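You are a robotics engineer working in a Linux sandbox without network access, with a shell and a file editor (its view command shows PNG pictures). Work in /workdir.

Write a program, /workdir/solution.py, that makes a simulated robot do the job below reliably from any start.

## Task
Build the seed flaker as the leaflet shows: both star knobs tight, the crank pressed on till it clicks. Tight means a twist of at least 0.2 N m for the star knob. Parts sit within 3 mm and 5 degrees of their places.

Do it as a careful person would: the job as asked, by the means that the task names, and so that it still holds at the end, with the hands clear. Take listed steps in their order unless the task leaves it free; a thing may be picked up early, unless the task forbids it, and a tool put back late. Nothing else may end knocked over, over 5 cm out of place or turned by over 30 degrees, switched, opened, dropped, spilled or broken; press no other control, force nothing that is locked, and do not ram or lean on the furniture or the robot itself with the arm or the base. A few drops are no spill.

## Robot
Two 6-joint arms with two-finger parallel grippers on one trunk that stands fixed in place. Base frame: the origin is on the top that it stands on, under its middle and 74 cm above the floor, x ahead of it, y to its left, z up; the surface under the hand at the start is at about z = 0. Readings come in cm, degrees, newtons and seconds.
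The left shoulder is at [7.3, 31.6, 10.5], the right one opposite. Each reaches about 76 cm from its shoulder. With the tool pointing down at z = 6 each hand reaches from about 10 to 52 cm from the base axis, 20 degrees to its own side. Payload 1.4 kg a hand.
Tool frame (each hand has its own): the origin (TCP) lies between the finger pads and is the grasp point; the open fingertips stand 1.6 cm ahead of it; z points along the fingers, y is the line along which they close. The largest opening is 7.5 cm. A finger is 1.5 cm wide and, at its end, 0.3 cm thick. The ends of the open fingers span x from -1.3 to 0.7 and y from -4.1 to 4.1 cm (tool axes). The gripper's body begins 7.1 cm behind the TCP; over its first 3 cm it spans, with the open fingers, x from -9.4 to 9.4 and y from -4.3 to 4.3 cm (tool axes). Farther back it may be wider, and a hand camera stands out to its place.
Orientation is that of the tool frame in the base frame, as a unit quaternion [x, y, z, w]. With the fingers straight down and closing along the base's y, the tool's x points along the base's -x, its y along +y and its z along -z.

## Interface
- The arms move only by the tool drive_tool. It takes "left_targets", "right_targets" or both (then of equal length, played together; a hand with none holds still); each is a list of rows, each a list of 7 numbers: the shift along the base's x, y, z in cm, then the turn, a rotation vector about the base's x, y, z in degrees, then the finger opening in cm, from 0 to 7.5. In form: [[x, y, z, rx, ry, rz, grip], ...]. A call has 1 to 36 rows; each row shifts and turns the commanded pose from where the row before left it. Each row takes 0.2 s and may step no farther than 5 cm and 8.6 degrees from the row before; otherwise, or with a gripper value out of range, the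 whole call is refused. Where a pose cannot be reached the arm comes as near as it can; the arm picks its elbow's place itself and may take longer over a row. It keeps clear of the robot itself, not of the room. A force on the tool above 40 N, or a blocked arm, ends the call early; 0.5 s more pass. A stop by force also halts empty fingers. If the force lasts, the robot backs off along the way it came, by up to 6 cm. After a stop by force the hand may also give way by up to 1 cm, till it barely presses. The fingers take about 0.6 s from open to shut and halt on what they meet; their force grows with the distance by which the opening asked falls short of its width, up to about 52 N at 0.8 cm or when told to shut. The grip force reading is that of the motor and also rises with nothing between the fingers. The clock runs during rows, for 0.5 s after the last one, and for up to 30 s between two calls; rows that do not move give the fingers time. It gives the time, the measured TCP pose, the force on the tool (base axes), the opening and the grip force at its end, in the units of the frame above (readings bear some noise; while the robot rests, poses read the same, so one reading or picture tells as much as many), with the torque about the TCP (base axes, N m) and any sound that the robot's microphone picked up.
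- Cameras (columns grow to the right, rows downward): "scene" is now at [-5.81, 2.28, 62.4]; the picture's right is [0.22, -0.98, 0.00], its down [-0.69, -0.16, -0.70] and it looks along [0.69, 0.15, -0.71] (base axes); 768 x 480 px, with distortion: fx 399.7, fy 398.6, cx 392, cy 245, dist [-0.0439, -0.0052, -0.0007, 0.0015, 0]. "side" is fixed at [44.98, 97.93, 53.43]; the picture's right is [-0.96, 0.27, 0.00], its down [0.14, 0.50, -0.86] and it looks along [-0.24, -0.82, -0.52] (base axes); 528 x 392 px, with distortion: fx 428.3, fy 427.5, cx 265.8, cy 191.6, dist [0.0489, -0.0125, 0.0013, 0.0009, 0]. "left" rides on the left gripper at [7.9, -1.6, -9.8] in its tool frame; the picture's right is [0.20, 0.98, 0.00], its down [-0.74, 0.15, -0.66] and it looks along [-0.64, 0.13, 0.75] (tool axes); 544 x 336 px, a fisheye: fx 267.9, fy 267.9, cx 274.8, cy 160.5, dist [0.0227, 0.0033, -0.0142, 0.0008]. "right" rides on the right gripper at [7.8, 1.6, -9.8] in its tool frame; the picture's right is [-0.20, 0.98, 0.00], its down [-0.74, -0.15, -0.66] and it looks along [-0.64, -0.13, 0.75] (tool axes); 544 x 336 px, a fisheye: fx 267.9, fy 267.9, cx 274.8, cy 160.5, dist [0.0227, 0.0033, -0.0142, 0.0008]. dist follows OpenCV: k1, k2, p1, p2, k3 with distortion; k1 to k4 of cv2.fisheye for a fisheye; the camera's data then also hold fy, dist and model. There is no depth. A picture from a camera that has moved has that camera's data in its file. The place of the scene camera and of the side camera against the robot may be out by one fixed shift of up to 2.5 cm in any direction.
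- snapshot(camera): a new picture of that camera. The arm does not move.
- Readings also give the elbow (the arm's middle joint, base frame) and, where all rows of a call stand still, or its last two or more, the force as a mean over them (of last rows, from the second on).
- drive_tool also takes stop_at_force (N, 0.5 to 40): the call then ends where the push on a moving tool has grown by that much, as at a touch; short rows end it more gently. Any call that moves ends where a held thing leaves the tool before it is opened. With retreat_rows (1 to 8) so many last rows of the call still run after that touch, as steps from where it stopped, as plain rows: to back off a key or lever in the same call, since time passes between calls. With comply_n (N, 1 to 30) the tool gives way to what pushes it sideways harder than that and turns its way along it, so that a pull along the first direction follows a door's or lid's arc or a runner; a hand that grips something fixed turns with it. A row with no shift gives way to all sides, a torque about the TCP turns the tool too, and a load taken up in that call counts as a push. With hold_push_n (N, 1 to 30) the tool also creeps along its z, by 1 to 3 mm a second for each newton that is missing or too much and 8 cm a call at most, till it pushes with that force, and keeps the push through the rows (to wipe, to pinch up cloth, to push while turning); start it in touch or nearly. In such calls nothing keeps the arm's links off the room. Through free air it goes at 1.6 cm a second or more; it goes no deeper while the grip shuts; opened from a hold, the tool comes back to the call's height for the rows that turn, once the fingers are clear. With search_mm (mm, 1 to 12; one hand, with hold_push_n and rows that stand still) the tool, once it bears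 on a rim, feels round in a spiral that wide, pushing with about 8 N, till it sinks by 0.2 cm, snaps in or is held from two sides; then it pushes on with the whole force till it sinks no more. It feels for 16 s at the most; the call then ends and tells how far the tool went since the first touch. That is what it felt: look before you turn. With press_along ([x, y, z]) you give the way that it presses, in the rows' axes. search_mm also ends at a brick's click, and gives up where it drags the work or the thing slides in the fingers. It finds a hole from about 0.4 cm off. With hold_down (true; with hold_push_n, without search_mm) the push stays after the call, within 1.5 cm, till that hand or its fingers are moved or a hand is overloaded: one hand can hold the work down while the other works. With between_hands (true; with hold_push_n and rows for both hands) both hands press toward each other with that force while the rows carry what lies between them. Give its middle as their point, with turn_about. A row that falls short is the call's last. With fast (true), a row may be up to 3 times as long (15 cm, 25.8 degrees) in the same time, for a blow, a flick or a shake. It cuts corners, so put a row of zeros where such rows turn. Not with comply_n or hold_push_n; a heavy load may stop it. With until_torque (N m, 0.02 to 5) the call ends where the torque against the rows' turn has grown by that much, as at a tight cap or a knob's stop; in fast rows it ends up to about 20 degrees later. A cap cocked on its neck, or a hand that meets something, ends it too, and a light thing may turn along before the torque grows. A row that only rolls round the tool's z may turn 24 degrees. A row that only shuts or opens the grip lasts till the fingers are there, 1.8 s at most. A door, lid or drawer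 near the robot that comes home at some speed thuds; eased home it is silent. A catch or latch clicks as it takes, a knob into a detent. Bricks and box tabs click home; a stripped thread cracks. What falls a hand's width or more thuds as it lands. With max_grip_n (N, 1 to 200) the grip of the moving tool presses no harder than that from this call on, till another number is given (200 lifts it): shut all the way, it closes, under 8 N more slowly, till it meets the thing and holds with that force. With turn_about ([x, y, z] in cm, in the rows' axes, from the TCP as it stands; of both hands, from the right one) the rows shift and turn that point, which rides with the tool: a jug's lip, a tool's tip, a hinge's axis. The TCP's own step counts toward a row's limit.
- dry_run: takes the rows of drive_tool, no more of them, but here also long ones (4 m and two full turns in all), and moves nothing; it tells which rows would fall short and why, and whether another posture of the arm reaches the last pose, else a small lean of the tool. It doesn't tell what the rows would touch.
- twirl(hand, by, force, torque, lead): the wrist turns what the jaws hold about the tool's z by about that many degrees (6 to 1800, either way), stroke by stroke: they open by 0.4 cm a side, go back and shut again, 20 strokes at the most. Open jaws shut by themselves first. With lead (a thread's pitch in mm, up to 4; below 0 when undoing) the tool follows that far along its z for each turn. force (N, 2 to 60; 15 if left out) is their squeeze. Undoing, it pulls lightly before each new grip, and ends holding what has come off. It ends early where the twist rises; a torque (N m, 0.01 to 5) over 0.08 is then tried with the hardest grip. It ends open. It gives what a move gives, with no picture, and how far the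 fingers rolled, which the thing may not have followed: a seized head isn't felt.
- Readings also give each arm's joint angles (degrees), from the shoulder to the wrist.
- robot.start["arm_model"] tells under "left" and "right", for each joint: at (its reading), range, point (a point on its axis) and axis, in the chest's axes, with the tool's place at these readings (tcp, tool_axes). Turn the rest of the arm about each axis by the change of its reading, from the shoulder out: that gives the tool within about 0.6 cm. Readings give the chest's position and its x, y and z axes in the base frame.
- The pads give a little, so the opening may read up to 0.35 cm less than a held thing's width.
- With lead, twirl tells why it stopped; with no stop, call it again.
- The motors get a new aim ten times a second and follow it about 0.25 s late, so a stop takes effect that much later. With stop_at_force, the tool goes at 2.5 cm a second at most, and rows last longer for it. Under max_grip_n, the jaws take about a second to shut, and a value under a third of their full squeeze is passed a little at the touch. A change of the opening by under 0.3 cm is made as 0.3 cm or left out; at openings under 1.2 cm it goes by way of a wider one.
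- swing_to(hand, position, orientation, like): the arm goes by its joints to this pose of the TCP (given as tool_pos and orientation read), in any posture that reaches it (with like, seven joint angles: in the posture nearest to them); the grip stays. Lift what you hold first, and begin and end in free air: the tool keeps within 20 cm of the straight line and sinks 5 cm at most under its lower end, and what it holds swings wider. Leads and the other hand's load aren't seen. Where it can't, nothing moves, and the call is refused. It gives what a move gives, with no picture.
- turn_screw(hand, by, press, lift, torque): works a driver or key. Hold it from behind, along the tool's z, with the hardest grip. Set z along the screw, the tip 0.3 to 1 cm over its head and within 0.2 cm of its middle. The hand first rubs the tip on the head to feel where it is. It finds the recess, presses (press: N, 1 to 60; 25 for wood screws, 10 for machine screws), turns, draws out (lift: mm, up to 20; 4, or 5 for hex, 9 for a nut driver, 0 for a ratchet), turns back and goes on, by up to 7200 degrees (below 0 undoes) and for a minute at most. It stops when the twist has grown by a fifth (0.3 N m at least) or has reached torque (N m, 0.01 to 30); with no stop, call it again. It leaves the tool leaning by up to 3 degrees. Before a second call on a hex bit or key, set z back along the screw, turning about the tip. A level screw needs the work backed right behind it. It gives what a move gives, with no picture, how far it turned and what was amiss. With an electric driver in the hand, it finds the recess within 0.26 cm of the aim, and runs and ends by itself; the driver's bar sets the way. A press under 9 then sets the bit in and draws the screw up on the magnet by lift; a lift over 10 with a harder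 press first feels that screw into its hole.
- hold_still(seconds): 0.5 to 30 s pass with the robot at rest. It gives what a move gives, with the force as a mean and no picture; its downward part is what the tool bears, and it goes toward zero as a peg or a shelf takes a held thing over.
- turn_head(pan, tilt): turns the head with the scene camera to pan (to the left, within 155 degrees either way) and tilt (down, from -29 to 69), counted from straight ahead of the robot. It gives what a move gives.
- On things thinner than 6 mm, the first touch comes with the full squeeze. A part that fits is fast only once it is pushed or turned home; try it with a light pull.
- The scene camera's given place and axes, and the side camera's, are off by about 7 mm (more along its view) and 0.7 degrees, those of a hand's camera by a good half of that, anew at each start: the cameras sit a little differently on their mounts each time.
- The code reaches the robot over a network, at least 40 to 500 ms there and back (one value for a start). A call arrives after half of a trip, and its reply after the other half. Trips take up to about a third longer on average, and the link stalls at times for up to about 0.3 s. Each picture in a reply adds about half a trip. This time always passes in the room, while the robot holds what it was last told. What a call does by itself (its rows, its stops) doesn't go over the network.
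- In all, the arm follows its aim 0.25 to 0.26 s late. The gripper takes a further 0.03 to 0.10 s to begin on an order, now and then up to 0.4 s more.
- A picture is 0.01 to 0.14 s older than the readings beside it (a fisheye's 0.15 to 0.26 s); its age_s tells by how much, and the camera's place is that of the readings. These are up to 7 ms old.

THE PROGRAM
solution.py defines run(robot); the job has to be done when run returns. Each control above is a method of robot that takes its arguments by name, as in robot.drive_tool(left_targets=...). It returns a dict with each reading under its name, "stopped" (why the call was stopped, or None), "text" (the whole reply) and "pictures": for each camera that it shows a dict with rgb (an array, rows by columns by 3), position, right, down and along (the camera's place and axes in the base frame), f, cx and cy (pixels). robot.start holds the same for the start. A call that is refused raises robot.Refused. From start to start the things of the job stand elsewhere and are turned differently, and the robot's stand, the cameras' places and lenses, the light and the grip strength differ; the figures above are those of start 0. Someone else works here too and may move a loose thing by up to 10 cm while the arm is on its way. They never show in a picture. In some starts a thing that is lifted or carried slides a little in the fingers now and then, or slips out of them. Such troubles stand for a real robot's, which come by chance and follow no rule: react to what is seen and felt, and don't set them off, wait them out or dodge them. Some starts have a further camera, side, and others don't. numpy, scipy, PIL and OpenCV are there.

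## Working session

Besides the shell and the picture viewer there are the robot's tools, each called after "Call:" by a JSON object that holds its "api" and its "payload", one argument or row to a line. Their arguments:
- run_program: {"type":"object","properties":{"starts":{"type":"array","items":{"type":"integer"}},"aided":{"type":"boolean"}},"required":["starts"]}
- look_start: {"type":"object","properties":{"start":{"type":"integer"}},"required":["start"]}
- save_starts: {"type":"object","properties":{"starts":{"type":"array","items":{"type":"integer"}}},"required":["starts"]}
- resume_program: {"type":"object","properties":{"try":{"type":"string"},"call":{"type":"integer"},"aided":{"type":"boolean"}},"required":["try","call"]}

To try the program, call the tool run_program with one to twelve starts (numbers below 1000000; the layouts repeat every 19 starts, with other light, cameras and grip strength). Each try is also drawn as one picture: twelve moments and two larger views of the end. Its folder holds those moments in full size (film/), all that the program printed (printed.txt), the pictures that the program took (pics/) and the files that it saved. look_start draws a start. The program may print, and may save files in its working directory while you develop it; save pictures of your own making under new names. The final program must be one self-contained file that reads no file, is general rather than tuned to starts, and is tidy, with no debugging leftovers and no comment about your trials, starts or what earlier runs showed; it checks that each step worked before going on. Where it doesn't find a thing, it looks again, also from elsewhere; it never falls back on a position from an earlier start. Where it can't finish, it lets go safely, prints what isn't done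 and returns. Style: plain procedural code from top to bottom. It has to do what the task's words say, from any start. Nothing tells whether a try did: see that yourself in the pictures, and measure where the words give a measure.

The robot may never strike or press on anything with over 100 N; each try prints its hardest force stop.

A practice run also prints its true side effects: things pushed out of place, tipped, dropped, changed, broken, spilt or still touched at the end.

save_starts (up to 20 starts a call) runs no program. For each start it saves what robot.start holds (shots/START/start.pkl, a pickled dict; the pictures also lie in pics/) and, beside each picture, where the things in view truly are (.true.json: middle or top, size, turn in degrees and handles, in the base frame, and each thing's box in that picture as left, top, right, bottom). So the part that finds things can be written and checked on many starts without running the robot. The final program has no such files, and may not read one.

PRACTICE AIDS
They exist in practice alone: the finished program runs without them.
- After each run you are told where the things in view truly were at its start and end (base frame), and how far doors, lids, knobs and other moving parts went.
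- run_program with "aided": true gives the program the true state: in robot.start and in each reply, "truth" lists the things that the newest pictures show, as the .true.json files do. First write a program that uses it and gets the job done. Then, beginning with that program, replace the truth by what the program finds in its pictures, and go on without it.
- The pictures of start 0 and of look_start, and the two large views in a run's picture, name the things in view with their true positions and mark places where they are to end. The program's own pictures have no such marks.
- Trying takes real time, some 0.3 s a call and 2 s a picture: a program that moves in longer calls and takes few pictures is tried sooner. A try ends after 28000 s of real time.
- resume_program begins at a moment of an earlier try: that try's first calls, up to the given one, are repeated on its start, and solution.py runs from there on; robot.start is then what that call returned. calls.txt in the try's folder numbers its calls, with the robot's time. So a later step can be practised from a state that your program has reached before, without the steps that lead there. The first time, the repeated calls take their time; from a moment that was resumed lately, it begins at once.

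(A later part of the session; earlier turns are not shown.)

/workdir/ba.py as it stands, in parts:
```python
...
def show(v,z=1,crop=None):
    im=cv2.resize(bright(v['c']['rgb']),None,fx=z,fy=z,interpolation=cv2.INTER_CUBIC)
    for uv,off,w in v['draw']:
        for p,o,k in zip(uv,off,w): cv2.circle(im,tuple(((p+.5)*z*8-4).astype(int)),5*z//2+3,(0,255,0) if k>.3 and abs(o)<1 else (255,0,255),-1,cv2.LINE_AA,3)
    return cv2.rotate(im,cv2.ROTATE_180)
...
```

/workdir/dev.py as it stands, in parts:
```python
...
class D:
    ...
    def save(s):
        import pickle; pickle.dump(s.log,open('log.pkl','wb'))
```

```bash
cd /workdir; cat src/60_looking*
```

```text
# ----------------------------------------------------------------------------------------- looking

def viewpoint(hand, targets, around, aside=(), distances=(20, 34), facing=None, covers=None, tries=120):
    """Motor angles from which the hand's camera sees most of each group of target points.

    Views that differ from those out of the places in aside are preferred, and those straight against facing.
    """
    arm = WORLD.arms[hand]
    lens = arm.lens
    middle, mount = np.mean([points.mean(0) for points in targets], axis=0), relative(hand + " eye", hand)
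    bodies, balls = covers or (part_screens(), NOTHING[1])
    views = []
    for i in range(tries * 6):
        turn, down, pitch, roll = WORLD.dice.uniform((-85, 12, -22, -20), (85, 70, 3, 20))
        camera = at(*middle, bearing(middle - arm.points[0]) + turn) @ turned(y=90 + down) @ turned(z=90 + roll)
        distance, pan = WORLD.dice.uniform(*distances), WORLD.dice.uniform(-18, 18)
        camera = camera @ at(z=-distance) @ turned(x=pitch) @ turned(y=pan)
        q = arm.q if i == 0 else motors_for(hand, camera @ inv(mount))
        if joint_margin(hand, q) < 3:
            continue
        tool = true_tool(hand, q)
        camera = tool @ mount
        fingers = [(shape, T, 0.3) for shape, T in gripper_bodies(tool, 7.5)[:2]]
        shares = [(in_view(lens, to_pixels(lens, apply(inv(camera), points)) * 1.1 - (27, 14))
                   & unhidden(points, camera[:3, 3], (bodies + fingers, balls))).mean() for points in targets]
        ray = (middle - camera[:3, 3]) / norm(middle - camera[:3, 3])
        novelty = min([norm(np.cross(ray, middle - eye)) / norm(middle - eye) for eye in aside], default=1)
        merit = np.prod(np.add(shares, 0.02)) ** (1 / len(shares))
        merit *= (0.25 + novelty) / np.sqrt(norm(middle - camera[:3, 3]))
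        merit *= 1 if facing is None else (1 - ray @ facing) ** 6
        views += [(merit * (1.25 if i == 0 else 1), q)] * bool(np.sort(shares)[-2:].min() > 0.1)
        if len(views) >= tries:
            break
    for _, q in sorted(views, key=lambda view: -view[0]):
        if clearance(hand, q, around, 7.5) > 2.5:
            return q
    return None


def free_hand_near(point):
    return min(HANDS, key=lambda hand: norm(WORLD.arms[hand].points[0] - point) + 99 * bool(WORLD.arms[hand].holds))


def go_and_look(hand, targets, aside=(), distances=(20, 34), facing=None):
    """A picture of the target points from a good place, or None if there is none."""
    q = viewpoint(hand, targets, surroundings(hand), aside, distances, facing)
    if q is None:
        return None
    WORLD.arms[hand].grip = 7.5
    travel(hand, q)
    return take(hand)


def area_points(middle, half):
    return corners(*(np.linspace(m + 2 - h, m + h - 2, 7) for m, h in zip(middle, half)), (1, 4))


def blind_box(middle, half, height):
    """A body that keeps the arms out of a box in which parts may stand unseen."""
    shape = new_shape()
    add_solid(shape, corners(*((-h, h) for h in half), (0, height)), None)
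    return finished(shape), at(*middle), 0


def bench():
    """The middle and the half sides of the area that the trays span, with a strip in front of them."""
    low = np.min([tray.T[:2, 3] - tray.half for tray in WORLD.trays], axis=0) - (7, 1)
    high = np.max([tray.T[:2, 3] + tray.half for tray in WORLD.trays], axis=0) + 1
    return (low + high) / 2, (high - low) / 2


def tray_places():
    return np.vstack([apply(tray.T, grid((0, 0), tray.half - 1.5)) for tray in WORLD.trays])


def survey():
    """Finds the trays and all parts, and learns the errors of the arms and of their cameras on the way."""
    for hand in HANDS:
        park(hand)
    WORLD.found = set()
    for pan, tilt in ((20, 54), (28, 48), (10, 50)):
        note(WORLD.robot.turn_head(pan=pan, tilt=tilt))
        scene = take("scene")
        WORLD.trays = find_trays(scene)
        if len(WORLD.trays) == 2 and search([scene], "foot", grid(*bench())):
            break
    else:
        raise Trouble("the foot and the two trays are not in sight")
    for name in PARTS[1:]:
        if kind_of(name) not in ("side", "long", "short", "panel", "crank"):
            search([scene], name, tray_places())
    WORLD.unknown = {hand: blind_box(tray.T[:2, 3], tray.half, 14.5) for hand, tray in zip(HANDS, WORLD.trays)}
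    pictures, votes = [], {name: 0 for name in PARTS}
    for hand, tray in zip(HANDS, WORLD.trays):
        foot, places = apply(pose("foot"), SHAPES["foot"]["edges"][::8, :3]) + 0.1 * UP, []
        for targets in ([[foot]] if hand == "left" else []) + [[area_points(tray.T[:2, 3], tray.half)]] * 3:
            picture = go_and_look(hand, targets, places, (26, 42))
            if picture is not None:
                track_fingers(picture)
                for name, seen in track_all(picture, WORLD.found).items():
                    votes[name] += {True: 1, False: -1, None: 0}[seen]
                places.append(pose(picture.eye)[:3, 3])
                pictures.append(keep(picture, len(pictures)))
        if hand == "left":
            park(hand)
    WORLD.trays = find_trays(scene) or WORLD.trays
    WORLD.found -= {name for name in PARTS if votes[name] <= 0}
    for name in PARTS:
        if name not in WORLD.found:
            search(pictures + [scene], name, grid(*bench()) if name == "foot" else tray_places())
    if "foot" not in WORLD.found:
        raise Trouble("the foot is not in sight")
    vote = sum(label_side(picture) for picture in pictures + [scene])
    log("label", vote, votes)
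    if vote < 0:
        set_node("foot", None, pose("foot") @ turned(z=180), RESTING + SLIDING * 0.2)
    for name in PARTS:
        if name not in WORLD.found:
            look_for(name)
    WORLD.unknown = {}
    for name in ("side 1", "side 2", "short roller"):
        make_sure(name)
    WORLD.racks = [middle_of(name) for name in WORLD.found
                   if kind_of(name) in ("side", "panel", "long", "short", "top")]


def look_for(name):
    """Searches for a part with the hands' cameras: first round where it was last, then all over the top."""
    shape, (middle, half) = shape_of(name), bench()
    areas = [(middle_of(name)[:2], (13, 13))] if name in WORLD.nodes else []
    areas += [(middle + half * (0, share), half * (1, 0.4)) for share in (-0.66, 0.66, 0)]
    riders = set(WORLD.seats) - {name} if name == "foot" else set()
    before = pose(name) if name in WORLD.nodes else at()
    lying = shape["laid_out"] + shape["rests"][1:]
    ways = [(lying, RESTING), (lying, LEANING), (shape["slants"], LEANING)]

    def look(targets, distances):
        aside = [pose(picture.eye)[:3, 3] for picture in pictures]
        picture = go_and_look(free_hand_near(targets.mean(0)), [targets], aside, distances)
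        if picture is not None:
            track_all(picture, WORLD.found - riders - {name})
            pictures.append(keep(picture, len(pictures)))

    def merit_of(places, way):
        WORLD.found -= riders
        merit = search(pictures, name, places, *way)
        WORLD.found |= riders
        log("look for", name, places.mean(0), len(way[0]), merit, merit and twist_of(pose(name)))
        return merit

    def proves_true():
        """Looks twice more from close by, and takes the way of resting that suits all pictures best."""
        for _ in range(2):
            look(apply(pose(name), shape["points"][::3]), 2 * shape["radius"] + np.array([13, 21]))
        places = grid(middle_of(name)[:2], (2.5, 2.5))
        best = max(ways, key=lambda way: merit_of(places, way) * (1.5 if way[1] is RESTING else 1))
        return merit_of(places, best)

    for middle, half in areas:
        pictures = []
        for tries in ([], ways[:1], ways):
            WORLD.unknown["search"] = blind_box(middle, half, shape["points"][:, 2].max() + 3)
            look(area_points(middle, half), (22, 40))
            del WORLD.unknown["search"]
            if any(merit_of(grid(middle, half), way) and proves_true() for way in tries):
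                if name == "foot" and abs(yaw_of(inv(before) @ pose(name))) > 90:
                    set_resting(name, pose(name) @ turned(z=180), RESTING + SLIDING * 0.2)
                if kind_of(name) in TELLTALES:
                    make_sure(name)
                return
    raise Trouble(f"the {name} is nowhere to be seen")


def make_sure(name):
    """A side's faces look alike, and so do the rollers' ends: looks closely for the grooves or the long shaft."""
    bearer = name if kind_of(name) == "side" else "long roller"
    _, points, _, normal = TELLTALES[kind_of(name)]
    votes, places = dict.fromkeys(product(dict.fromkeys([bearer, name]), (0, 180)), 0), []
    for part, turn in list(votes) * 2:
        T = pose(part) @ turned(z=turn)
        targets, facing = apply(T, points + np.multiply(normal, 0.5)), T[:3, :3] @ normal
        picture = go_and_look(free_hand_near(targets[0]), [targets], places, (15, 28), facing)
        if picture is None:
            continue
        places.append(pose(picture.eye)[:3, 3])
        for part in {bearer, name} & WORLD.found:
            loosen(part, *slip_of(part))
            for turn in (0, 180) if track(picture, part) else ():
                votes[part, turn] += stripe_vote(picture, part, pose(part) @ turned(z=turn))
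        log("votes", votes)
        if np.diff(sorted(votes.values()))[-1] > 1.2:
            break
    part, turn = max(votes, key=votes.get)
    set_resting(part, pose(part) @ turned(z=turn), RESTING + SLIDING * 0.2)
    exchange(part, bearer)
```

```bash
cd /workdir; W=220 ./lg 044_start51 0 100
```

```text
1 l19} t=4 ([-9.56, 69.14, 18.16], [2.1, -3.9, -1.3], 7.5) 
1 arrived 0.4
2 r17} t=9 ([26.82, -37.53, 20.74], [1.7, 1.2, 1.6], 7.5) 
2 arrived 0.3
3 turn_head {'pan': 20, 'tilt': 54} t=10 
4 pic scene
4 tray [ 0.7 35.25 47.25 0. -1. ]
4 tray [ 0.83 35. -12.5 0. 0. ] |foot q0.90 c0.95 s1 a31 |knob 1 q0.90 c0.96 s0 a11 |knob 2 q0.83 c0.96 s0 a9 |hopper q0.83 c0.86 s2 a22 |top q0.78 c0.87 s1 a24 |drawer q0.84 c0.92 s0 a21 |lid q0.82 c0.87 s0 a18 
5 l36} t=25 ([25.08, 48.51, 19.8], [1.4, 2.0, 2.9], 7.5) 
6 l29} t=31 ([28.59, 27.06, 15.53], [0.0, 0.9, 0.9], 7.5) 
6 arrived 0.1
7 pic left |foot q0.84 c0.93 s5 a40 |drawer q0.81 c0.90 s1 a29 |hopper q0.86 c0.98 s2 a15 |lid q0.78 c0.98 s0 a11 |knob 2 q0.76 c0.96 s0 a5 
8 l36} t=40 ([12.14, 55.98, 15.63], [-0.4, 2.3, 0.6], 7.5) 
9 l4} t=42 ([11.09, 53.28, 14.21], [1.1, 2.8, 1.4], 7.5) 
9 arrived 1.1
10 pic left |top q0.94 c0.85 s18 a28 |foot q0.76 c0.72 s2 a21 
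11 l36} t=51 ([30.67, 28.51, 17.58], [0.7, 0.5, 0.9], 7.5) 
12 l11} t=54 ([27.52, 26.66, 9.35], [0.2, 0.7, 1.5], 7.5) 
12 arrived 0.3
13 pic left |foot q0.84 c0.98 s5 a40 |top q0.90 c0.74 s4 a24 
14 l36} t=63 ([21.55, 48.0, 18.16], [1.7, -2.3, 0.0], 7.5) 
15 l11} t=66 ([16.0, 46.35, 15.14], [1.9, 0.8, 1.4], 7.5) 
15 arrived 0.4
16 pic left |foot q0.92 c0.83 s1 a31 |top q0.90 c0.84 s3 a36 
17 l25} t=72 ([-6.19, 67.28, 17.33], [0.1, -4.2, -2.9], 7.5) 
17 arrived 0.3
18 r27} t=79 ([31.55, -7.21, 22.22], [0.1, -0.5, 0.3], 7.5) 
18 arrived 0.2
19 pic right |foot q0.89 c0.80 s1 a3 |drawer q0.81 c0.98 s1 a26 |lid q0.71 c0.77 s1 a12 |lid wide q0.68 c0.77 s0 a12 |knob 2 q0.91 c0.96 s0 a12 |knob 1 q0.94 c0.96 s2 a15 
20 r31} t=88 ([14.93, -11.53, 8.23], [-1.8, 2.3, 1.2], 7.5) 
20 arrived 0.2
21 pic right |foot q0.67 c0.98 s13 a22 |foot wide q0.74 c0.98 s9 a22 |drawer q0.68 c0.85 s6 a26 |drawer wide q0.69 c0.82 s1 a29 |hopper q0.85 c0.60 s0 a4 |lid q0.77 c0.94 s15 a17 |knob 1 q0.81 c0.96 s5 a14 |knob 2 q0.64 
22 r35} t=97 ([30.39, -32.52, 19.92], [-1.9, 0.7, -2.0], 7.5) 
22 arrived 0.4
23 pic right |drawer q0.79 c0.76 s1 a30 |hopper q0.75 c0.98 s1 a26 |foot q0.86 c0.96 s0 a8 |lid q0.73 c0.98 s1 a19 |knob 1 q0.94 c0.96 s1 a20 |knob 2 q0.89 c0.96 s0 a11 
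23 tray [ 0.71 36. 48. 0. -1. ]
23 tray [ 0.85 35.75 -12.75 0. 0. ] |block 1 q0.73 c0.77 s7 a28 |block 1 q0.68 c0.89 s1 a17 |block 1 wide q0.68 c0.93 s0 a17 |block 1 q0.61 c0.90 s1 a16 |block 1 wide q0.72 c0.89 s1 a17 |block 1 q0.59 c0.77 s0 a7 |block 
23 label -15.909360011971353 {'foot': 7, 'knob 1': 3, 'knob 2': 4, 'hopper': 3, 'side 1': 0, 'side 2': 0, 'top': 3, 'drawer': 4, 'lid': 4, 'block 1': 0, 'block 2': 0, 'block 3': 0, 'block 4': 0, 'long roller': 0, 'short 
24 l35} t=134 ([38.21, 40.86, 21.33], [-0.8, 0.8, -1.8], 7.5) 
24 arrived 0.2
25 pic left |top q0.95 c0.43 s4 a40 |panel 1 q0.76 c0.79 s2 a17 
26 l17} t=139 ([31.94, 58.55, 20.2], [-1.6, -2.7, -2.7], 7.5) 
26 arrived 0.7
27 pic left |top q0.98 c0.60 s2 a5 |foot q0.93 c0.76 s2 a10 |panel 1 q0.93 c0.68 s3 a13 |block 4 q0.74 c0.87 s3 a13 |block 3 q0.71 c0.98 s0 a21 |block 3 wide q0.73 c0.98 s0 a21 |side 1 q0.87 c0.98 s0 a46 |side 1 q0.79 c0
27 look for side 1 [48.43 57.82 0. ] 5 4.581209982736201 [ 43.32 45.35 0.42 -0.06 0.03 -90.28]
28 l9} t=146 ([30.86, 44.8, 19.66], [2.0, 2.1, 1.9], 7.5) 
28 arrived 0.4
29 pic left |foot q0.91 c0.73 s0 a15 |panel 1 q0.76 c0.67 s0 a9 
30 l18} t=151 ([41.5, 25.85, 16.73], [0.3, 1.0, 1.1], 7.5) 
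30 arrived 0.4
31 pic left |top q0.86 c0.15 s2 a26 |block 3 q0.76 c0.61 s1 a26 |block 1 q0.69 c0.71 s1 a23 |block 1 wide q0.74 c0.69 s2 a22 |block 4 q0.74 c0.77 s1 a17 |block 2 q0.68 c0.62 s4 a20 |block 2 wide q0.72 c0.69 s1 a20 |side 
31 look for side 1 [43.09 45.1 0. ] 5 5.2683726867580365 [ 43.35 45.36 0.42 0.01 0.06 -90.31] |side 1 q0.87 c0.98 s0 a46 |side 1 q0.79 c0.97 s1 a66 |side 1 q0.75 c0.98 s0 a37 |side 1 q0.40 c0.98 s0 a47 BAD |side 1 wide q
31 look for side 1 [43.09 45.1 0. ] 5 5.592313860801047 [ 43.36 45.36 0.42 0.02 0.08 -90.3 ]
31 look for side 1 [43.09 45.1 0. ] 61 False False |side 1 q0.87 c0.98 s0 a46 |side 1 q0.79 c0.97 s1 a65 |side 1 q0.75 c0.98 s0 a37 |side 1 q0.40 c0.98 s0 a47 BAD |side 1 wide q0.51 c0.98 s3 a45 BAD
31 look for side 1 [43.09 45.1 0. ] 5 5.412659281170066 [ 43.37 45.36 0.42 -0.01 0.06 -90.31]
32 l5} t=182 ([41.39, 25.8, 16.56], [-2.0, 1.1, -1.3], 7.5) 
32 arrived 0.3
33 pic left |side 1 q0.50 c0.98 s3 a45 BAD |side 1 wide q0.47 c0.98 s5 a47 BAD
33 votes {('side 1', 0): 0, ('side 1', 180): 0}
34 l24} t=188 ([39.34, 50.67, 20.01], [0.8, 0.3, 1.4], 7.5) 
34 arrived 0.2
35 pic left |side 1 q0.83 c0.98 s0 a54 
35 votes {('side 1', 0): 0, ('side 1', 180): np.float64(-0.340132946566482)}
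36 l16} t=193 ([38.83, 39.95, 19.14], [1.6, 0.8, 1.2], 7.5) 
36 arrived 0.2
37 pic left |side 1 q0.77 c0.96 s0 a73 
37 votes {('side 1', 0): np.float64(0.4265844709252096), ('side 1', 180): np.float64(-0.340132946566482)}
38 l21} t=199 ([44.77, 49.21, 19.71], [-1.8, -1.2, -0.4], 7.5) 
38 arrived 0.5
39 pic left |side 1 q0.84 c0.98 s0 a65 
39 votes {('side 1', 0): np.float64(0.4265844709252096), ('side 1', 180): np.float64(-0.34132671523967906)}
40 l18} t=204 ([30.65, 55.54, 19.88], [1.2, 0.0, 1.4], 7.5) 
40 arrived 0.7
41 pic left |top q0.97 c0.80 s0 a7 |side 1 q0.83 c0.98 s2 a43 |foot q0.92 c0.89 s2 a18 |panel 1 q0.91 c0.64 s0 a10 |block 4 q0.84 c0.60 s0 a5 |block 3 q0.74 c0.96 s0 a7 
42 l19} t=209 ([40.61, 40.43, 19.91], [0.2, 0.8, 1.2], 7.5) 
42 arrived 0.3
43 pic left |side 1 q0.76 c0.93 s11 a78 |top q0.98 c0.38 s3 a41 |panel 1 q0.87 c0.67 s0 a9 
43 look for side 2 [48.43 57.82 0. ] 5 False False
44 l13} t=216 ([38.61, 45.31, 21.9], [0.3, 0.1, 1.5], 7.5) 
44 arrived 0.4
45 pic left |side 1 q0.81 c0.98 s1 a53 |top q0.98 c0.77 s1 a12 |panel 1 q0.83 c0.86 s0 a13 
45 look for side 2 [48.43 57.82 0. ] 5 False False
45 look for side 2 [48.43 57.82 0. ] 5 False False
45 look for side 2 [48.43 57.82 0. ] 61 False False
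46 r25} t=252 ([38.59, -21.46, 22.19], [-0.6, -1.5, -1.6], 7.5) 
46 arrived 0.3
47 pic right |drawer q0.87 c0.92 s1 a31 |long roller q0.72 c0.96 s8 a26 |hopper q0.84 c0.12 s1 a6 |short roller q0.64 c0.94 s0 a24 |short roller wide q0.71 c0.90 s1 a24 |lid q0.81 c0.98 s2 a24 |crank q0.89 c0.85 s1 a8 |k
48 r5} t=254 ([38.45, -21.37, 22.08], [3.1, 1.1, 2.2], 7.5) 
48 arrived 0.2
49 pic right |drawer q0.87 c0.91 s2 a30 |long roller q0.72 c0.94 s1 a26 |long roller wide q0.73 c0.94 s0 a26 |hopper q0.83 c0.12 s1 a6 |short roller q0.72 c0.93 s2 a24 |short roller wide q0.76 c0.92 s0 a24 |lid q0.84 c0.
49 look for side 2 [ 32.75 -14.62 0. ] 5 False False
50 r5} t=260 ([38.4, -21.2, 22.09], [2.3, -0.2, 1.4], 7.5) 
50 arrived 0.2
51 pic right |drawer q0.87 c0.93 s0 a31 |long roller q0.74 c0.97 s0 a26 |hopper q0.87 c0.38 s0 a6 |short roller q0.66 c0.93 s0 a24 |short roller wide q0.72 c0.91 s0 a24 |lid q0.82 c0.98 s1 a24 |crank q0.95 c0.87 s0 a8 |k
51 look for side 2 [ 32.75 -14.62 0. ] 5 False False |side 2 q0.76 c0.78 s9 a36 |side 2 q0.78 c0.78 s0 a36 |side 2 q0.74 c0.78 s1 a36 
51 look for side 2 [ 32.75 -14.62 0. ] 5 4.200835485968845 [ 50.51 -14.86 5.52 86.77 -56.69 -86.97]
52 r26} t=275 ([28.33, -15.42, 18.51], [1.7, 0.4, 2.2], 7.5) 
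52 arrived 0.1
53 pic right |drawer q0.79 c0.94 s1 a26 |foot q0.84 c0.97 s2 a35 |short roller q0.79 c0.96 s0 a14 |hopper q0.85 c0.92 s1 a27 |lid q0.69 c0.91 s1 a16 |lid wide q0.72 c0.91 s0 a16 |crank q0.71 c0.95 s0 a20 |crank wide q0.7
54 r12} t=279 ([30.02, -4.88, 19.77], [1.0, -0.2, 0.6], 7.5) 
54 arrived 0.2
55 pic right |foot q0.78 c0.80 s7 a6 |drawer q0.82 c0.95 s2 a27 |crank q0.80 c0.98 s0 a19 |hopper q0.79 c0.97 s1 a24 |lid q0.78 c0.95 s1 a22 |knob 2 q0.95 c0.96 s0 a19 |knob 1 q0.90 c0.96 s1 a18 
55 look for side 2 [ 43.7 -15.05 0. ] 5 False False |side 2 q0.79 c0.87 s0 a40 |side 2 q0.78 c0.87 s1 a40 |side 2 q0.78 c0.87 s0 a38 |side 2 q0.29 c0.81 s0 a20 BAD |side 2 wide q0.55 c0.74 s8 a24 |side 2 q0.20 c0.49 s4 a
55 look for side 2 [ 43.7 -15.05 0. ] 5 0.509500926737075 [ 37.14 -13.09 4.02 -46.68 71.97 -59.66] |side 2 q0.80 c0.79 s1 a49 |side 2 q0.78 c0.79 s1 a45 |side 2 q0.78 c0.79 s0 a49 |side 2 q0.26 c0.45 s0 a23 BAD |side 2 w
55 look for side 2 [ 43.7 -15.05 0. ] 61 1.0724337683498757 [ 36.13 -14.75 5.48 -37.72 69.32 -61.49] |side 2 q0.80 c0.79 s0 a49 |side 2 q0.78 c0.79 s1 a45 |side 2 q0.78 c0.79 s0 a49 |side 2 q0.24 c0.46 s0 a22 BAD |side 2
55 look for side 2 [ 43.7 -15.05 0. ] 61 1.4025048413413956 [ 36.13 -14.75 5.5 -37.72 69.35 -61.49]
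56 r21} t=314 ([38.18, -25.24, 18.53], [2.7, -0.6, 1.8], 7.5) 
56 arrived 0.2
57 pic right |side 2 q0.40 c0.75 s6 a37 BAD |side 2 wide q0.43 c0.83 s7 a43 BAD
57 votes {('side 2', 0): 0, ('side 2', 180): 0}
58 r27} t=321 ([38.71, -7.49, 18.93], [-0.9, -1.7, -0.7], 7.5) 
58 arrived 0.3
59 pic right |side 2 q0.29 c0.20 s3 a46 BAD |side 2 wide q0.28 c0.22 s2 a44 BAD
59 votes {('side 2', 0): 0, ('side 2', 180): 0}
60 r17} t=326 ([39.04, -18.3, 19.29], [2.4, 0.7, 0.6], 7.5) 
60 arrived 0.1
61 pic right |side 2 q0.72 c0.60 s9 a45 
61 votes {('side 2', 0): np.float64(0.0), ('side 2', 180): 0}
62 r15} t=331 ([37.94, -14.6, 18.88], [0.3, -0.6, 0.2], 7.5) 
62 arrived 0.3
63 pic right |side 2 q0.32 c0.50 s20 a34 BAD |side 2 wide q0.41 c0.50 s16 a31 BAD
63 votes {('side 2', 0): np.float64(0.0), ('side 2', 180): 0}
64 l5} t=333 ([38.48, 45.48, 21.38], [0.2, 0.1, 1.6], 7.5) 
64 arrived 0.3
65 pic left |side 1 q0.80 c0.98 s15 a54 |top q0.98 c0.77 s3 a15 |panel 1 q0.80 c0.79 s0 a13 
66 l15} t=337 ([24.96, 58.1, 20.3], [0.3, -0.3, 1.2], 7.5) 
66 arrived 0.2
67 pic left |side 1 q0.77 c0.97 s3 a31 |foot q0.93 c0.86 s0 a15 |panel 1 q0.90 c0.57 s0 a13 |panel 2 q0.87 c0.44 s0 a6 |panel 2 q0.64 c0.93 s2 a9 |panel 2 wide q0.69 c0.95 s1 a9 
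67 look for panel 2 [44.46 59.96 0. ] 2 0.8054873545065095 [46.46 55.04 0.39 -0.04 -0.03 91.55]
68 l22} t=344 ([47.49, 45.16, 18.55], [3.0, 1.0, 1.8], 7.5) 
68 arrived 0.3
69 pic left |side 1 q0.85 c0.75 s9 a68 |top q0.95 c0.21 s4 a39 |panel 1 q0.78 c0.64 s4 a13 
70 l5} t=346 ([47.42, 45.27, 18.45], [3.3, 0.9, 2.8], 7.5) 
70 arrived 0.2
71 pic left |side 1 q0.49 c0.86 s23 a69 BAD |side 1 wide q0.85 c0.89 s0 a71 |top q0.91 c0.21 s32 a40 |panel 1 q0.64 c0.65 s4 a13 |panel 1 wide q0.87 c0.69 s0 a13 |panel 2 q0.85 c0.82 s0 a14 |panel 2 q0.59 c0.84 s5 a9 |pa
71 look for panel 2 [46.23 54.78 0. ] 2 2.9961514192520586 [46.39 55.09 0.41 -0.11 0.05 89.48] |panel 2 q0.87 c0.82 s0 a14 |panel 2 q0.64 c0.94 s2 a9 |panel 2 wide q0.72 c0.95 s0 a9 |panel 2 q0.79 c0.44 s0 a7 |panel 2 q0
71 look for panel 2 [46.23 54.78 0. ] 2 3.3184466390479956 [46.4 55.05 0.48 -0.49 0.16 89.51] |panel 2 q0.82 c0.82 s0 a13 |panel 2 q0.67 c0.82 s3 a10 |panel 2 wide q0.72 c0.82 s1 a10 |panel 2 q0.75 c0.44 s1 a6 |panel 2 q
71 look for panel 2 [46.23 54.78 0. ] 33 2.896437458970405 [ 46.34 55.01 6.76 -127.35 -126.41 -3.15] |panel 2 q0.86 c0.82 s0 a14 |panel 2 q0.63 c0.84 s3 a9 |panel 2 wide q0.70 c0.95 s0 a9 |panel 2 q0.81 c0.44 s1 a7 |pane
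71 look for panel 2 [46.23 54.78 0. ] 2 3.0369105007989163 [46.4 55.11 0.41 -0.1 0.03 89.49]
72 l20} t=364 ([42.72, 30.73, 12.46], [0.5, 0.8, 1.0], 7.5) 
72 arrived 0.2
73 pic left |side 1 q0.43 c0.98 s0 a56 BAD |side 1 wide q0.52 c0.98 s2 a63 BAD
73 votes {('side 1', 0): 0, ('side 1', 180): 0}
74 l26} t=370 ([35.33, 57.27, 12.87], [-0.4, 0.1, 1.5], 7.5) 
74 arrived 0.4
75 pic left |side 1 q0.83 c0.93 s0 a41 
75 votes {('side 1', 0): 0, ('side 1', 180): np.float64(-0.8810251448147348)}
76 l26} t=377 ([44.45, 37.44, 12.31], [0.5, 0.2, 1.0], 7.5) 
76 arrived 0.3
77 pic left |side 1 q0.50 c0.90 s0 a62 BAD |side 1 wide q0.49 c0.90 s0 a60 BAD
77 votes {('side 1', 0): 0, ('side 1', 180): np.float64(-0.8810251448147348)}
78 l28} t=384 ([39.95, 56.52, 14.62], [-3.2, -2.2, -2.8], 7.5) 
78 arrived 0.3
79 pic left |side 1 q0.88 c0.98 s0 a52 
79 votes {('side 1', 0): 0, ('side 1', 180): np.float64(-1.8708366237881884)}
80 r21} t=390 ([43.57, -27.77, 13.3], [1.1, 1.2, 1.6], 7.5) 
80 arrived 0.1
81 pic right |side 2 q0.36 c0.37 s23 a42 BAD |side 2 wide q0.39 c0.43 s13 a45 BAD
81 votes {('side 2', 0): 0, ('side 2', 180): 0}
82 r31} t=397 ([41.5, -3.2, 12.55], [-0.9, -3.3, -0.9], 7.5) 
82 arrived 0.3
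83 pic right |side 2 q0.29 c0.45 s3 a38 BAD |side 2 wide q0.32 c0.45 s2 a37 BAD
83 votes {('side 2', 0): 0, ('side 2', 180): 0}
84 r34} t=405 ([44.85, -23.77, 13.04], [0.4, -0.5, 2.1], 7.5) 
84 arrived 0.3
85 pic right |side 2 q0.44 c0.39 s11 a51 BAD |side 2 wide q0.44 c0.48 s8 a37 BAD
85 votes {('side 2', 0): 0, ('side 2', 180): 0}
86 r24} t=411 ([46.94, -8.58, 15.55], [-2.6, -2.0, -1.4], 7.5) 
86 arrived 0.3
87 pic right |side 2 q0.30 c0.43 s17 a40 BAD |side 2 wide q0.31 c0.41 s12 a41 BAD
87 votes {('side 2', 0): 0, ('side 2', 180): 0}
88 r20} t=417 ([27.63, -10.07, 9.78], [2.9, 1.4, 1.0], 7.5) 
88 arrived 0.2
89 pic right |short roller q0.74 c0.98 s0 a28 |long roller q0.72 c0.98 s1 a33 
89 votes {('long roller', 0): np.float64(1.0), ('long roller', 180): np.float64(-0.9014034293125371), ('short roller', 0): 0, ('short roller', 180): np.float64(-0.5410627126693726)}
90 l27} t=423 ([24.98, 12.65, 13.6], [1.0, -0.8, 1.1], 7.5) 
90 arrived 0.3
91 pic left |short roller q0.89 c0.67 s0 a31 |long roller q0.90 c0.93 s0 a17 
91 votes {('long roller', 0): np.float64(1.0), ('long roller', 180): np.float64(-1.9014034293125373), ('short roller', 0): np.float64(-1.0), ('short roller', 180): np.float64(-1.172420437057216)}
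91 CHECK survey
91 TIME wall 634 robot 312 cpu 212
92 l22} t=429 ([37.78, 23.08, 5.28], [-0.3, -0.6, 1.5], 7.5) 
92 arrived 0.2
93 pic left |foot q0.87 c0.86 s4 a40 
93 saw {'foot': True}
93 over foot [-0.07 0.02 -0.07 0.26 0.05 -0. ]
94 l8} t=431 ([37.8, 23.05, 2.92], [0.3, 0.5, 1.3], 7.5) 
95 l1} t=433 ([37.71, 23.05, 2.89], [1.4, -0.6, 2.8], 6.5) 
95 at foot [-0.05 0.05 -0.1 -0.06 0.13 -0.02] 6.5
96 l6} t=435 ([31.78, 20.21, 2.95], [13.0, 0.5, -10.1], 6.5) 
97 l8} t=437 ([31.85, 20.1, 3.01], [-3.4, 0.1, -13.3], 6.52) 
98 l7} t=439 ([31.56, 19.8, 3.03], [-1.8, 2.4, -4.4], 6.53) 
99 l7} t=441 ([31.65, 19.54, 3.05], [-0.8, -1.5, -13.9], 6.53) 
100 l7} t=443 ([31.59, 19.35, 3.07], [2.0, -3.6, -4.8], 6.54) 
```

```bash
cd /workdir; cat src/90_job* src/85_foot*; ls runs/044_start51 runs/044_start51/film
```

```text
# ----------------------------------------------------------------------------------------- the job

ORDER = ("side 1", "side 2", "short roller", "long roller", "block 1", "block 2", "block 3", "block 4",
         "panel 1", "panel 2", "top", "knob 1", "knob 2", "crank", "drawer", "hopper", "lid")
STEPS = {"knob": (start_thread, screw_on), "crank": (press_on, note_swing), "drawer": (slide_in, shut)}


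def install(name):
    """Fetches a part, starts it in and finishes; after a mishap it goes on where it was."""
    start, finish = STEPS.get(kind_of(name), (put, check_seat))
    if "foot" not in WORLD.found:
        look_for("foot")
    if name not in WORLD.begun:
        hand, seat = fetch(name)
        WORLD.arms[hand].seat = seat
        start(hand, name, seat)
    hand, seat = WORLD.begun[name]
    finish(hand, name, seat)


def recover(afresh):
    """Draws the hands clear, and finds out whether they still hold their parts; afresh sets these down."""
    WORLD.unknown.pop("search", None)
    WORLD.adrift |= set(HANDS)
    hands = sorted(HANDS[::(-1) ** WORLD.mishaps], key=lambda hand: bool(WORLD.arms[hand].holds))
    for hand in hands:
        arm = WORLD.arms[hand]
        name, away = arm.holds, -3.5 * pose(hand)[:3, 2] if WORLD.arms[other(hand)].holds else 3 * UP
        if name == "foot":
            let_go(hand, None, 1.0)
        elif name and not is_held(hand):
            release(hand, None)
            WORLD.found.discard(name)
        elif name:
            out, across = offsets(hand, name, arm.seat, arm.q)
            if np.abs(across).max() < 1 and out < PLACES[name].entry + 1:
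                away = outward(name, PLACES[name].entry + 1.5 - out)[:3, 3]
        if arm.holds is None and arm.grip == 0:
            set_grip(hand, arm.width + 1.2)
        if clearance(hand, arm.q, surroundings(hand), load=load_of(hand)) < 1:
            shift(hand, away, 0.6)
    for hand in hands:
        if afresh and WORLD.arms[hand].holds:
            put_aside(hand)
        if WORLD.arms[hand].holds is None:
            park(hand)


def persist(step, *arguments, tries=9):
    """Does a step, and tries it again after a mishap."""
    for attempt in range(tries):
        WORLD.mishaps = attempt
        try:
            if attempt:
                recover(attempt % 3 == 2)
            return step(*arguments)
        except (Trouble, ValueError, WORLD.robot.Refused) as trouble:
            log("TROUBLE", trouble)
            if attempt == tries - 1:
                raise Trouble(trouble) from None
            print(f"Trying again, as {trouble}.")


def run(robot):
    begin(robot)
    try:
        persist(survey, tries=3)
        persist(slide_foot)
        for name in ORDER:
            persist(install, name)
        print("The seed flaker is built.")
    except Trouble as trouble:
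        print(f"Gave up: {trouble}. Not fitted: {', '.join(name for name in ORDER if name not in WORLD.seats)}.")
    try:
        persist(recover, True, tries=4)
    except Trouble as trouble:
        print(f"The hands are not clear: {trouble}.")
# ---------------------------------------------------------------------------- the steps of their own

def site_pose():
    """Where the foot is to stand: near the right tray, and well within the reach of the left arm."""
    base = WORLD.arms["left"].points[0] * (1, 1, 0)
    for margin, angle in product((3, 2.5, 2, 1), range(-40, 20)):
        site = at(*(base + 28 * heading(angle)), angle - 48)
        footprint = corners(*(np.linspace(-h - margin, h + margin, 8) for h in (7.5, 6)), [0])
        if not floor_under(apply(site, footprint)).any():
            return site
    raise Trouble("there is no room between the trays")


def slides(site):
    """The ways in which the left hand can slide the foot towards the site, by way of the middle of the gap."""
    now = at(*pose("foot")[:2, 3], 0, yaw_of(pose("foot")))
    lane = corners([site[0, 3]], np.arange(-10, 60.0), [0])
    left, right = WORLD.trays
    lane = lane[(floor_under(lane) == 0) & (lane[:, 1] < left.T[1, 3]) & (lane[:, 1] > right.T[1, 3])].mean(0)
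    miss, around = wrapped(yaw_of(site) - yaw_of(now)), surroundings("left", ["foot"], [])
    for short in range(0, 180, 30):
        for turn, grasp in product((miss, miss - 360 * np.sign(miss)), GRASPS["foot"]):
            turn -= np.sign(turn) * short
            stops = [at(*lane, yaw_of(now) + turn * share) for share in np.linspace(0, 1, 5)] if abs(turn) > 15 else []
            stops = [now] + stops + ([] if short else [site])
            qs = [motors_for("left", stop @ grasp.T) for stop in stops]
            if (all(joint_margin("left", q) > 8 and clearance("left", q, around, 7.5) > 0.8 for q in qs)
                    and np.abs(np.diff(qs, axis=0)).max() < 100):
                yield grasp, stops[1:]


def slide_foot():
    """The foot is too heavy to carry: the fingers hold it by its slots, take off some weight and slide it."""
    site = site_pose()
    for _ in range(4):
        if "foot" not in WORLD.found:
            look_for("foot")
        if norm(twist_of(inv(site) @ pose("foot")) / (2.5, 2.5, 9, 9, 9, 8)) < 1:
            WORLD.seats["foot"] = at()
            return
        grasp, stops = next(slides(site), (None, None))
        if grasp is None:
            break
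        pick("left", "foot", grasp)
        tools = [at(z=0.3) @ stop @ inv(relative("foot", "left")) for stop in [pose("foot")] + stops]
        for A, B in zip(tools, tools[1:]):
            way = (B - A)[:3, 3]
            must(play("left", straight("left", A, B, 1.2), way / max(norm(way), 3) * 6), "sliding the foot")
        for force in np.arange(8, 22, 2.5):
            log("slid", twist_of(inv(stops[-1]) @ pose("foot")))
            miss = (stops[-1] - pose("foot"))[:3, 3] * (1, 1, 0)
            if norm(miss) < 1.4:
                break
            must(play("left", [reach("left", tools[-1])] * 3, miss / norm(miss) * force), "sliding the foot")
        for _ in range(2):
            must(play("left", [WORLD.arms["left"].q] * 2), "sliding the foot")
        let_go("left", None, 1.0)
        set_node("foot", None, at(*pose("foot")[:2, 3], 0, yaw_of(pose("foot"))), RESTING + SLIDING * 0.3)
        glance("left", ["foot"])
    raise Trouble("the foot can't be brought into reach")
runs/044_start51:
calls.txt
ck_True.pkl
ck_block_1.pkl
ck_block_2.pkl
ck_block_3.pkl
ck_block_4.pkl
ck_long_roller.pkl
ck_panel_1.pkl
ck_short_roller.pkl
ck_side_1.pkl
ck_side_2.pkl
ck_slide_foot.pkl
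ck_survey.pkl
ck_t128.pkl
ck_t250.pkl
ck_t285.pkl
ck_t345.pkl
ck_t383.pkl
ck_t393.pkl
ck_t405.pkl
ck_t415.pkl
ck_t425.pkl
ck_t435.pkl
ck_t445.pkl
ck_t455.pkl
ck_t465.pkl
film
film.png
log.txt
pics
printed.txt
rec.pkl
solution.py
st

runs/044_start51/film:
00_0s.png
01_31s.png
02_87s.png
03_182s.png
04_252s.png
05_364s.png
06_508s.png
07_690s.png
08_866s.png
09_1077s.png
10_1488s.png
11_1725s.png
```

```bash
cd /workdir; python3 - <<'E'
from PIL import Image
import glob
fs=['00_0s','03_182s','05_364s','06_508s']
ims=[Image.open(f'runs/044_start51/film/{f}.png').convert('RGB') for f in fs]
w,h=ims[0].size
print(w,h)
M=Image.new('RGB',(2*w,2*h))
for i,im in enumerate(ims): M.paste(im,((i%2)*w,(i//2)*h))
M.save('v/show.jpg',quality=88)
E
ls runs/044_start51/pics | head -70; cat show.py
```

```text
640 400
000_left.json
000_left.png
000_right.json
000_right.png
000_scene.json
000_scene.png
000_side.json
000_side.png
005_scene.json
005_scene.png
010_left.json
010_left.png
014_left.json
014_left.png
018_left.json
018_left.png
022_left.json
022_left.png
027_right.json
027_right.png
030_right.json
030_right.png
033_right.json
033_right.png
036_left.json
036_left.png
038_left.json
038_left.png
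041_left.json
041_left.png
043_left.json
043_left.png
046_left.json
046_left.png
048_left.json
048_left.png
051_left.json
051_left.png
053_left.json
053_left.png
056_left.json
056_left.png
058_left.json
058_left.png
061_left.json
061_left.png
064_right.json
064_right.png
066_right.json
066_right.png
068_right.json
068_right.png
071_right.json
071_right.png
073_right.json
073_right.png
076_right.json
076_right.png
078_right.json
078_right.png
080_right.json
080_right.png
082_right.json
082_right.png
085_left.json
085_left.png
087_left.json
087_left.png
089_left.json
089_left.png
import sys,glob,harness,flaker as F,dbg,cv2,numpy as np
# show.py run n1 n2 ... [names]: overlays, with the state of the next saved picture when asked with +
run=sorted(glob.glob(f"runs/{sys.argv[1]}*"),key=len)[0];ims=[]
names=[a for a in sys.argv[2:] if not a.isdigit()]
for n in [a for a in sys.argv[2:] if a.isdigit()]:
    p=harness.load(F,f'{run}/st/{int(n):04d}.pkl')
    raw=cv2.resize(dbg.bright(p.lens['rgb']),None,fx=1.5,fy=1.5,interpolation=cv2.INTER_CUBIC)
    if p.camera!='scene': raw=cv2.rotate(raw,cv2.ROTATE_180)
    if names and names[0]!='raw':
        F.WORLD.found|=set(names)
        for k in names: print(n,k,F.track(p,k))
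    im=cv2.resize(dbg.overlay(p,None,3),(816,504),interpolation=cv2.INTER_AREA)
    ims.append(np.hstack([cv2.resize(raw,(816,504)),im]) if 'raw' not in names else cv2.resize(raw,(816,504)))
if 'raw' in names:
    ims+=[ims[0]*0]*(len(ims)%2);ims=[np.hstack(ims[i:i+2]) for i in range(0,len(ims),2)]
cv2.imwrite('v/show.jpg',np.vstack(ims))
```

View /workdir/v/show.jpg

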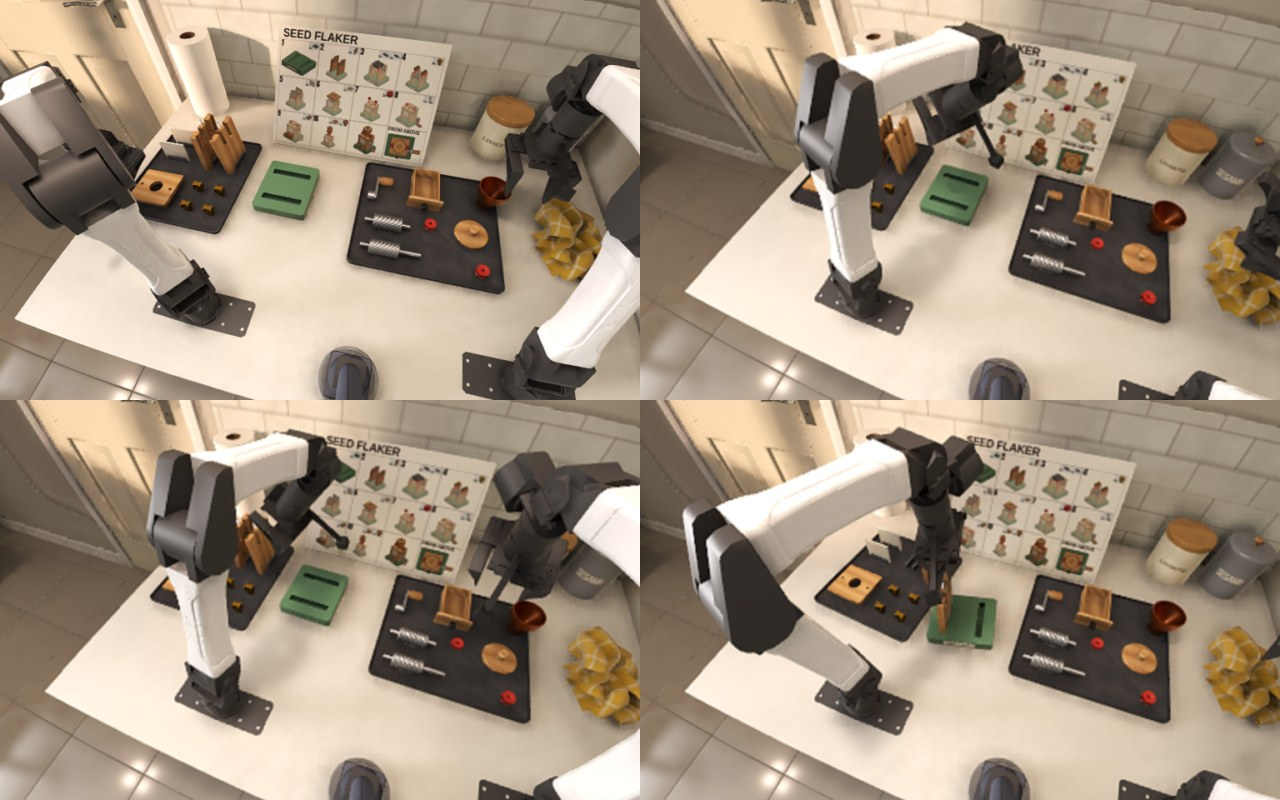

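```bash
cd /workdir; python3 show.py 044_start51 27 35 106 108 113 125 raw
```

```text
(no output)
```

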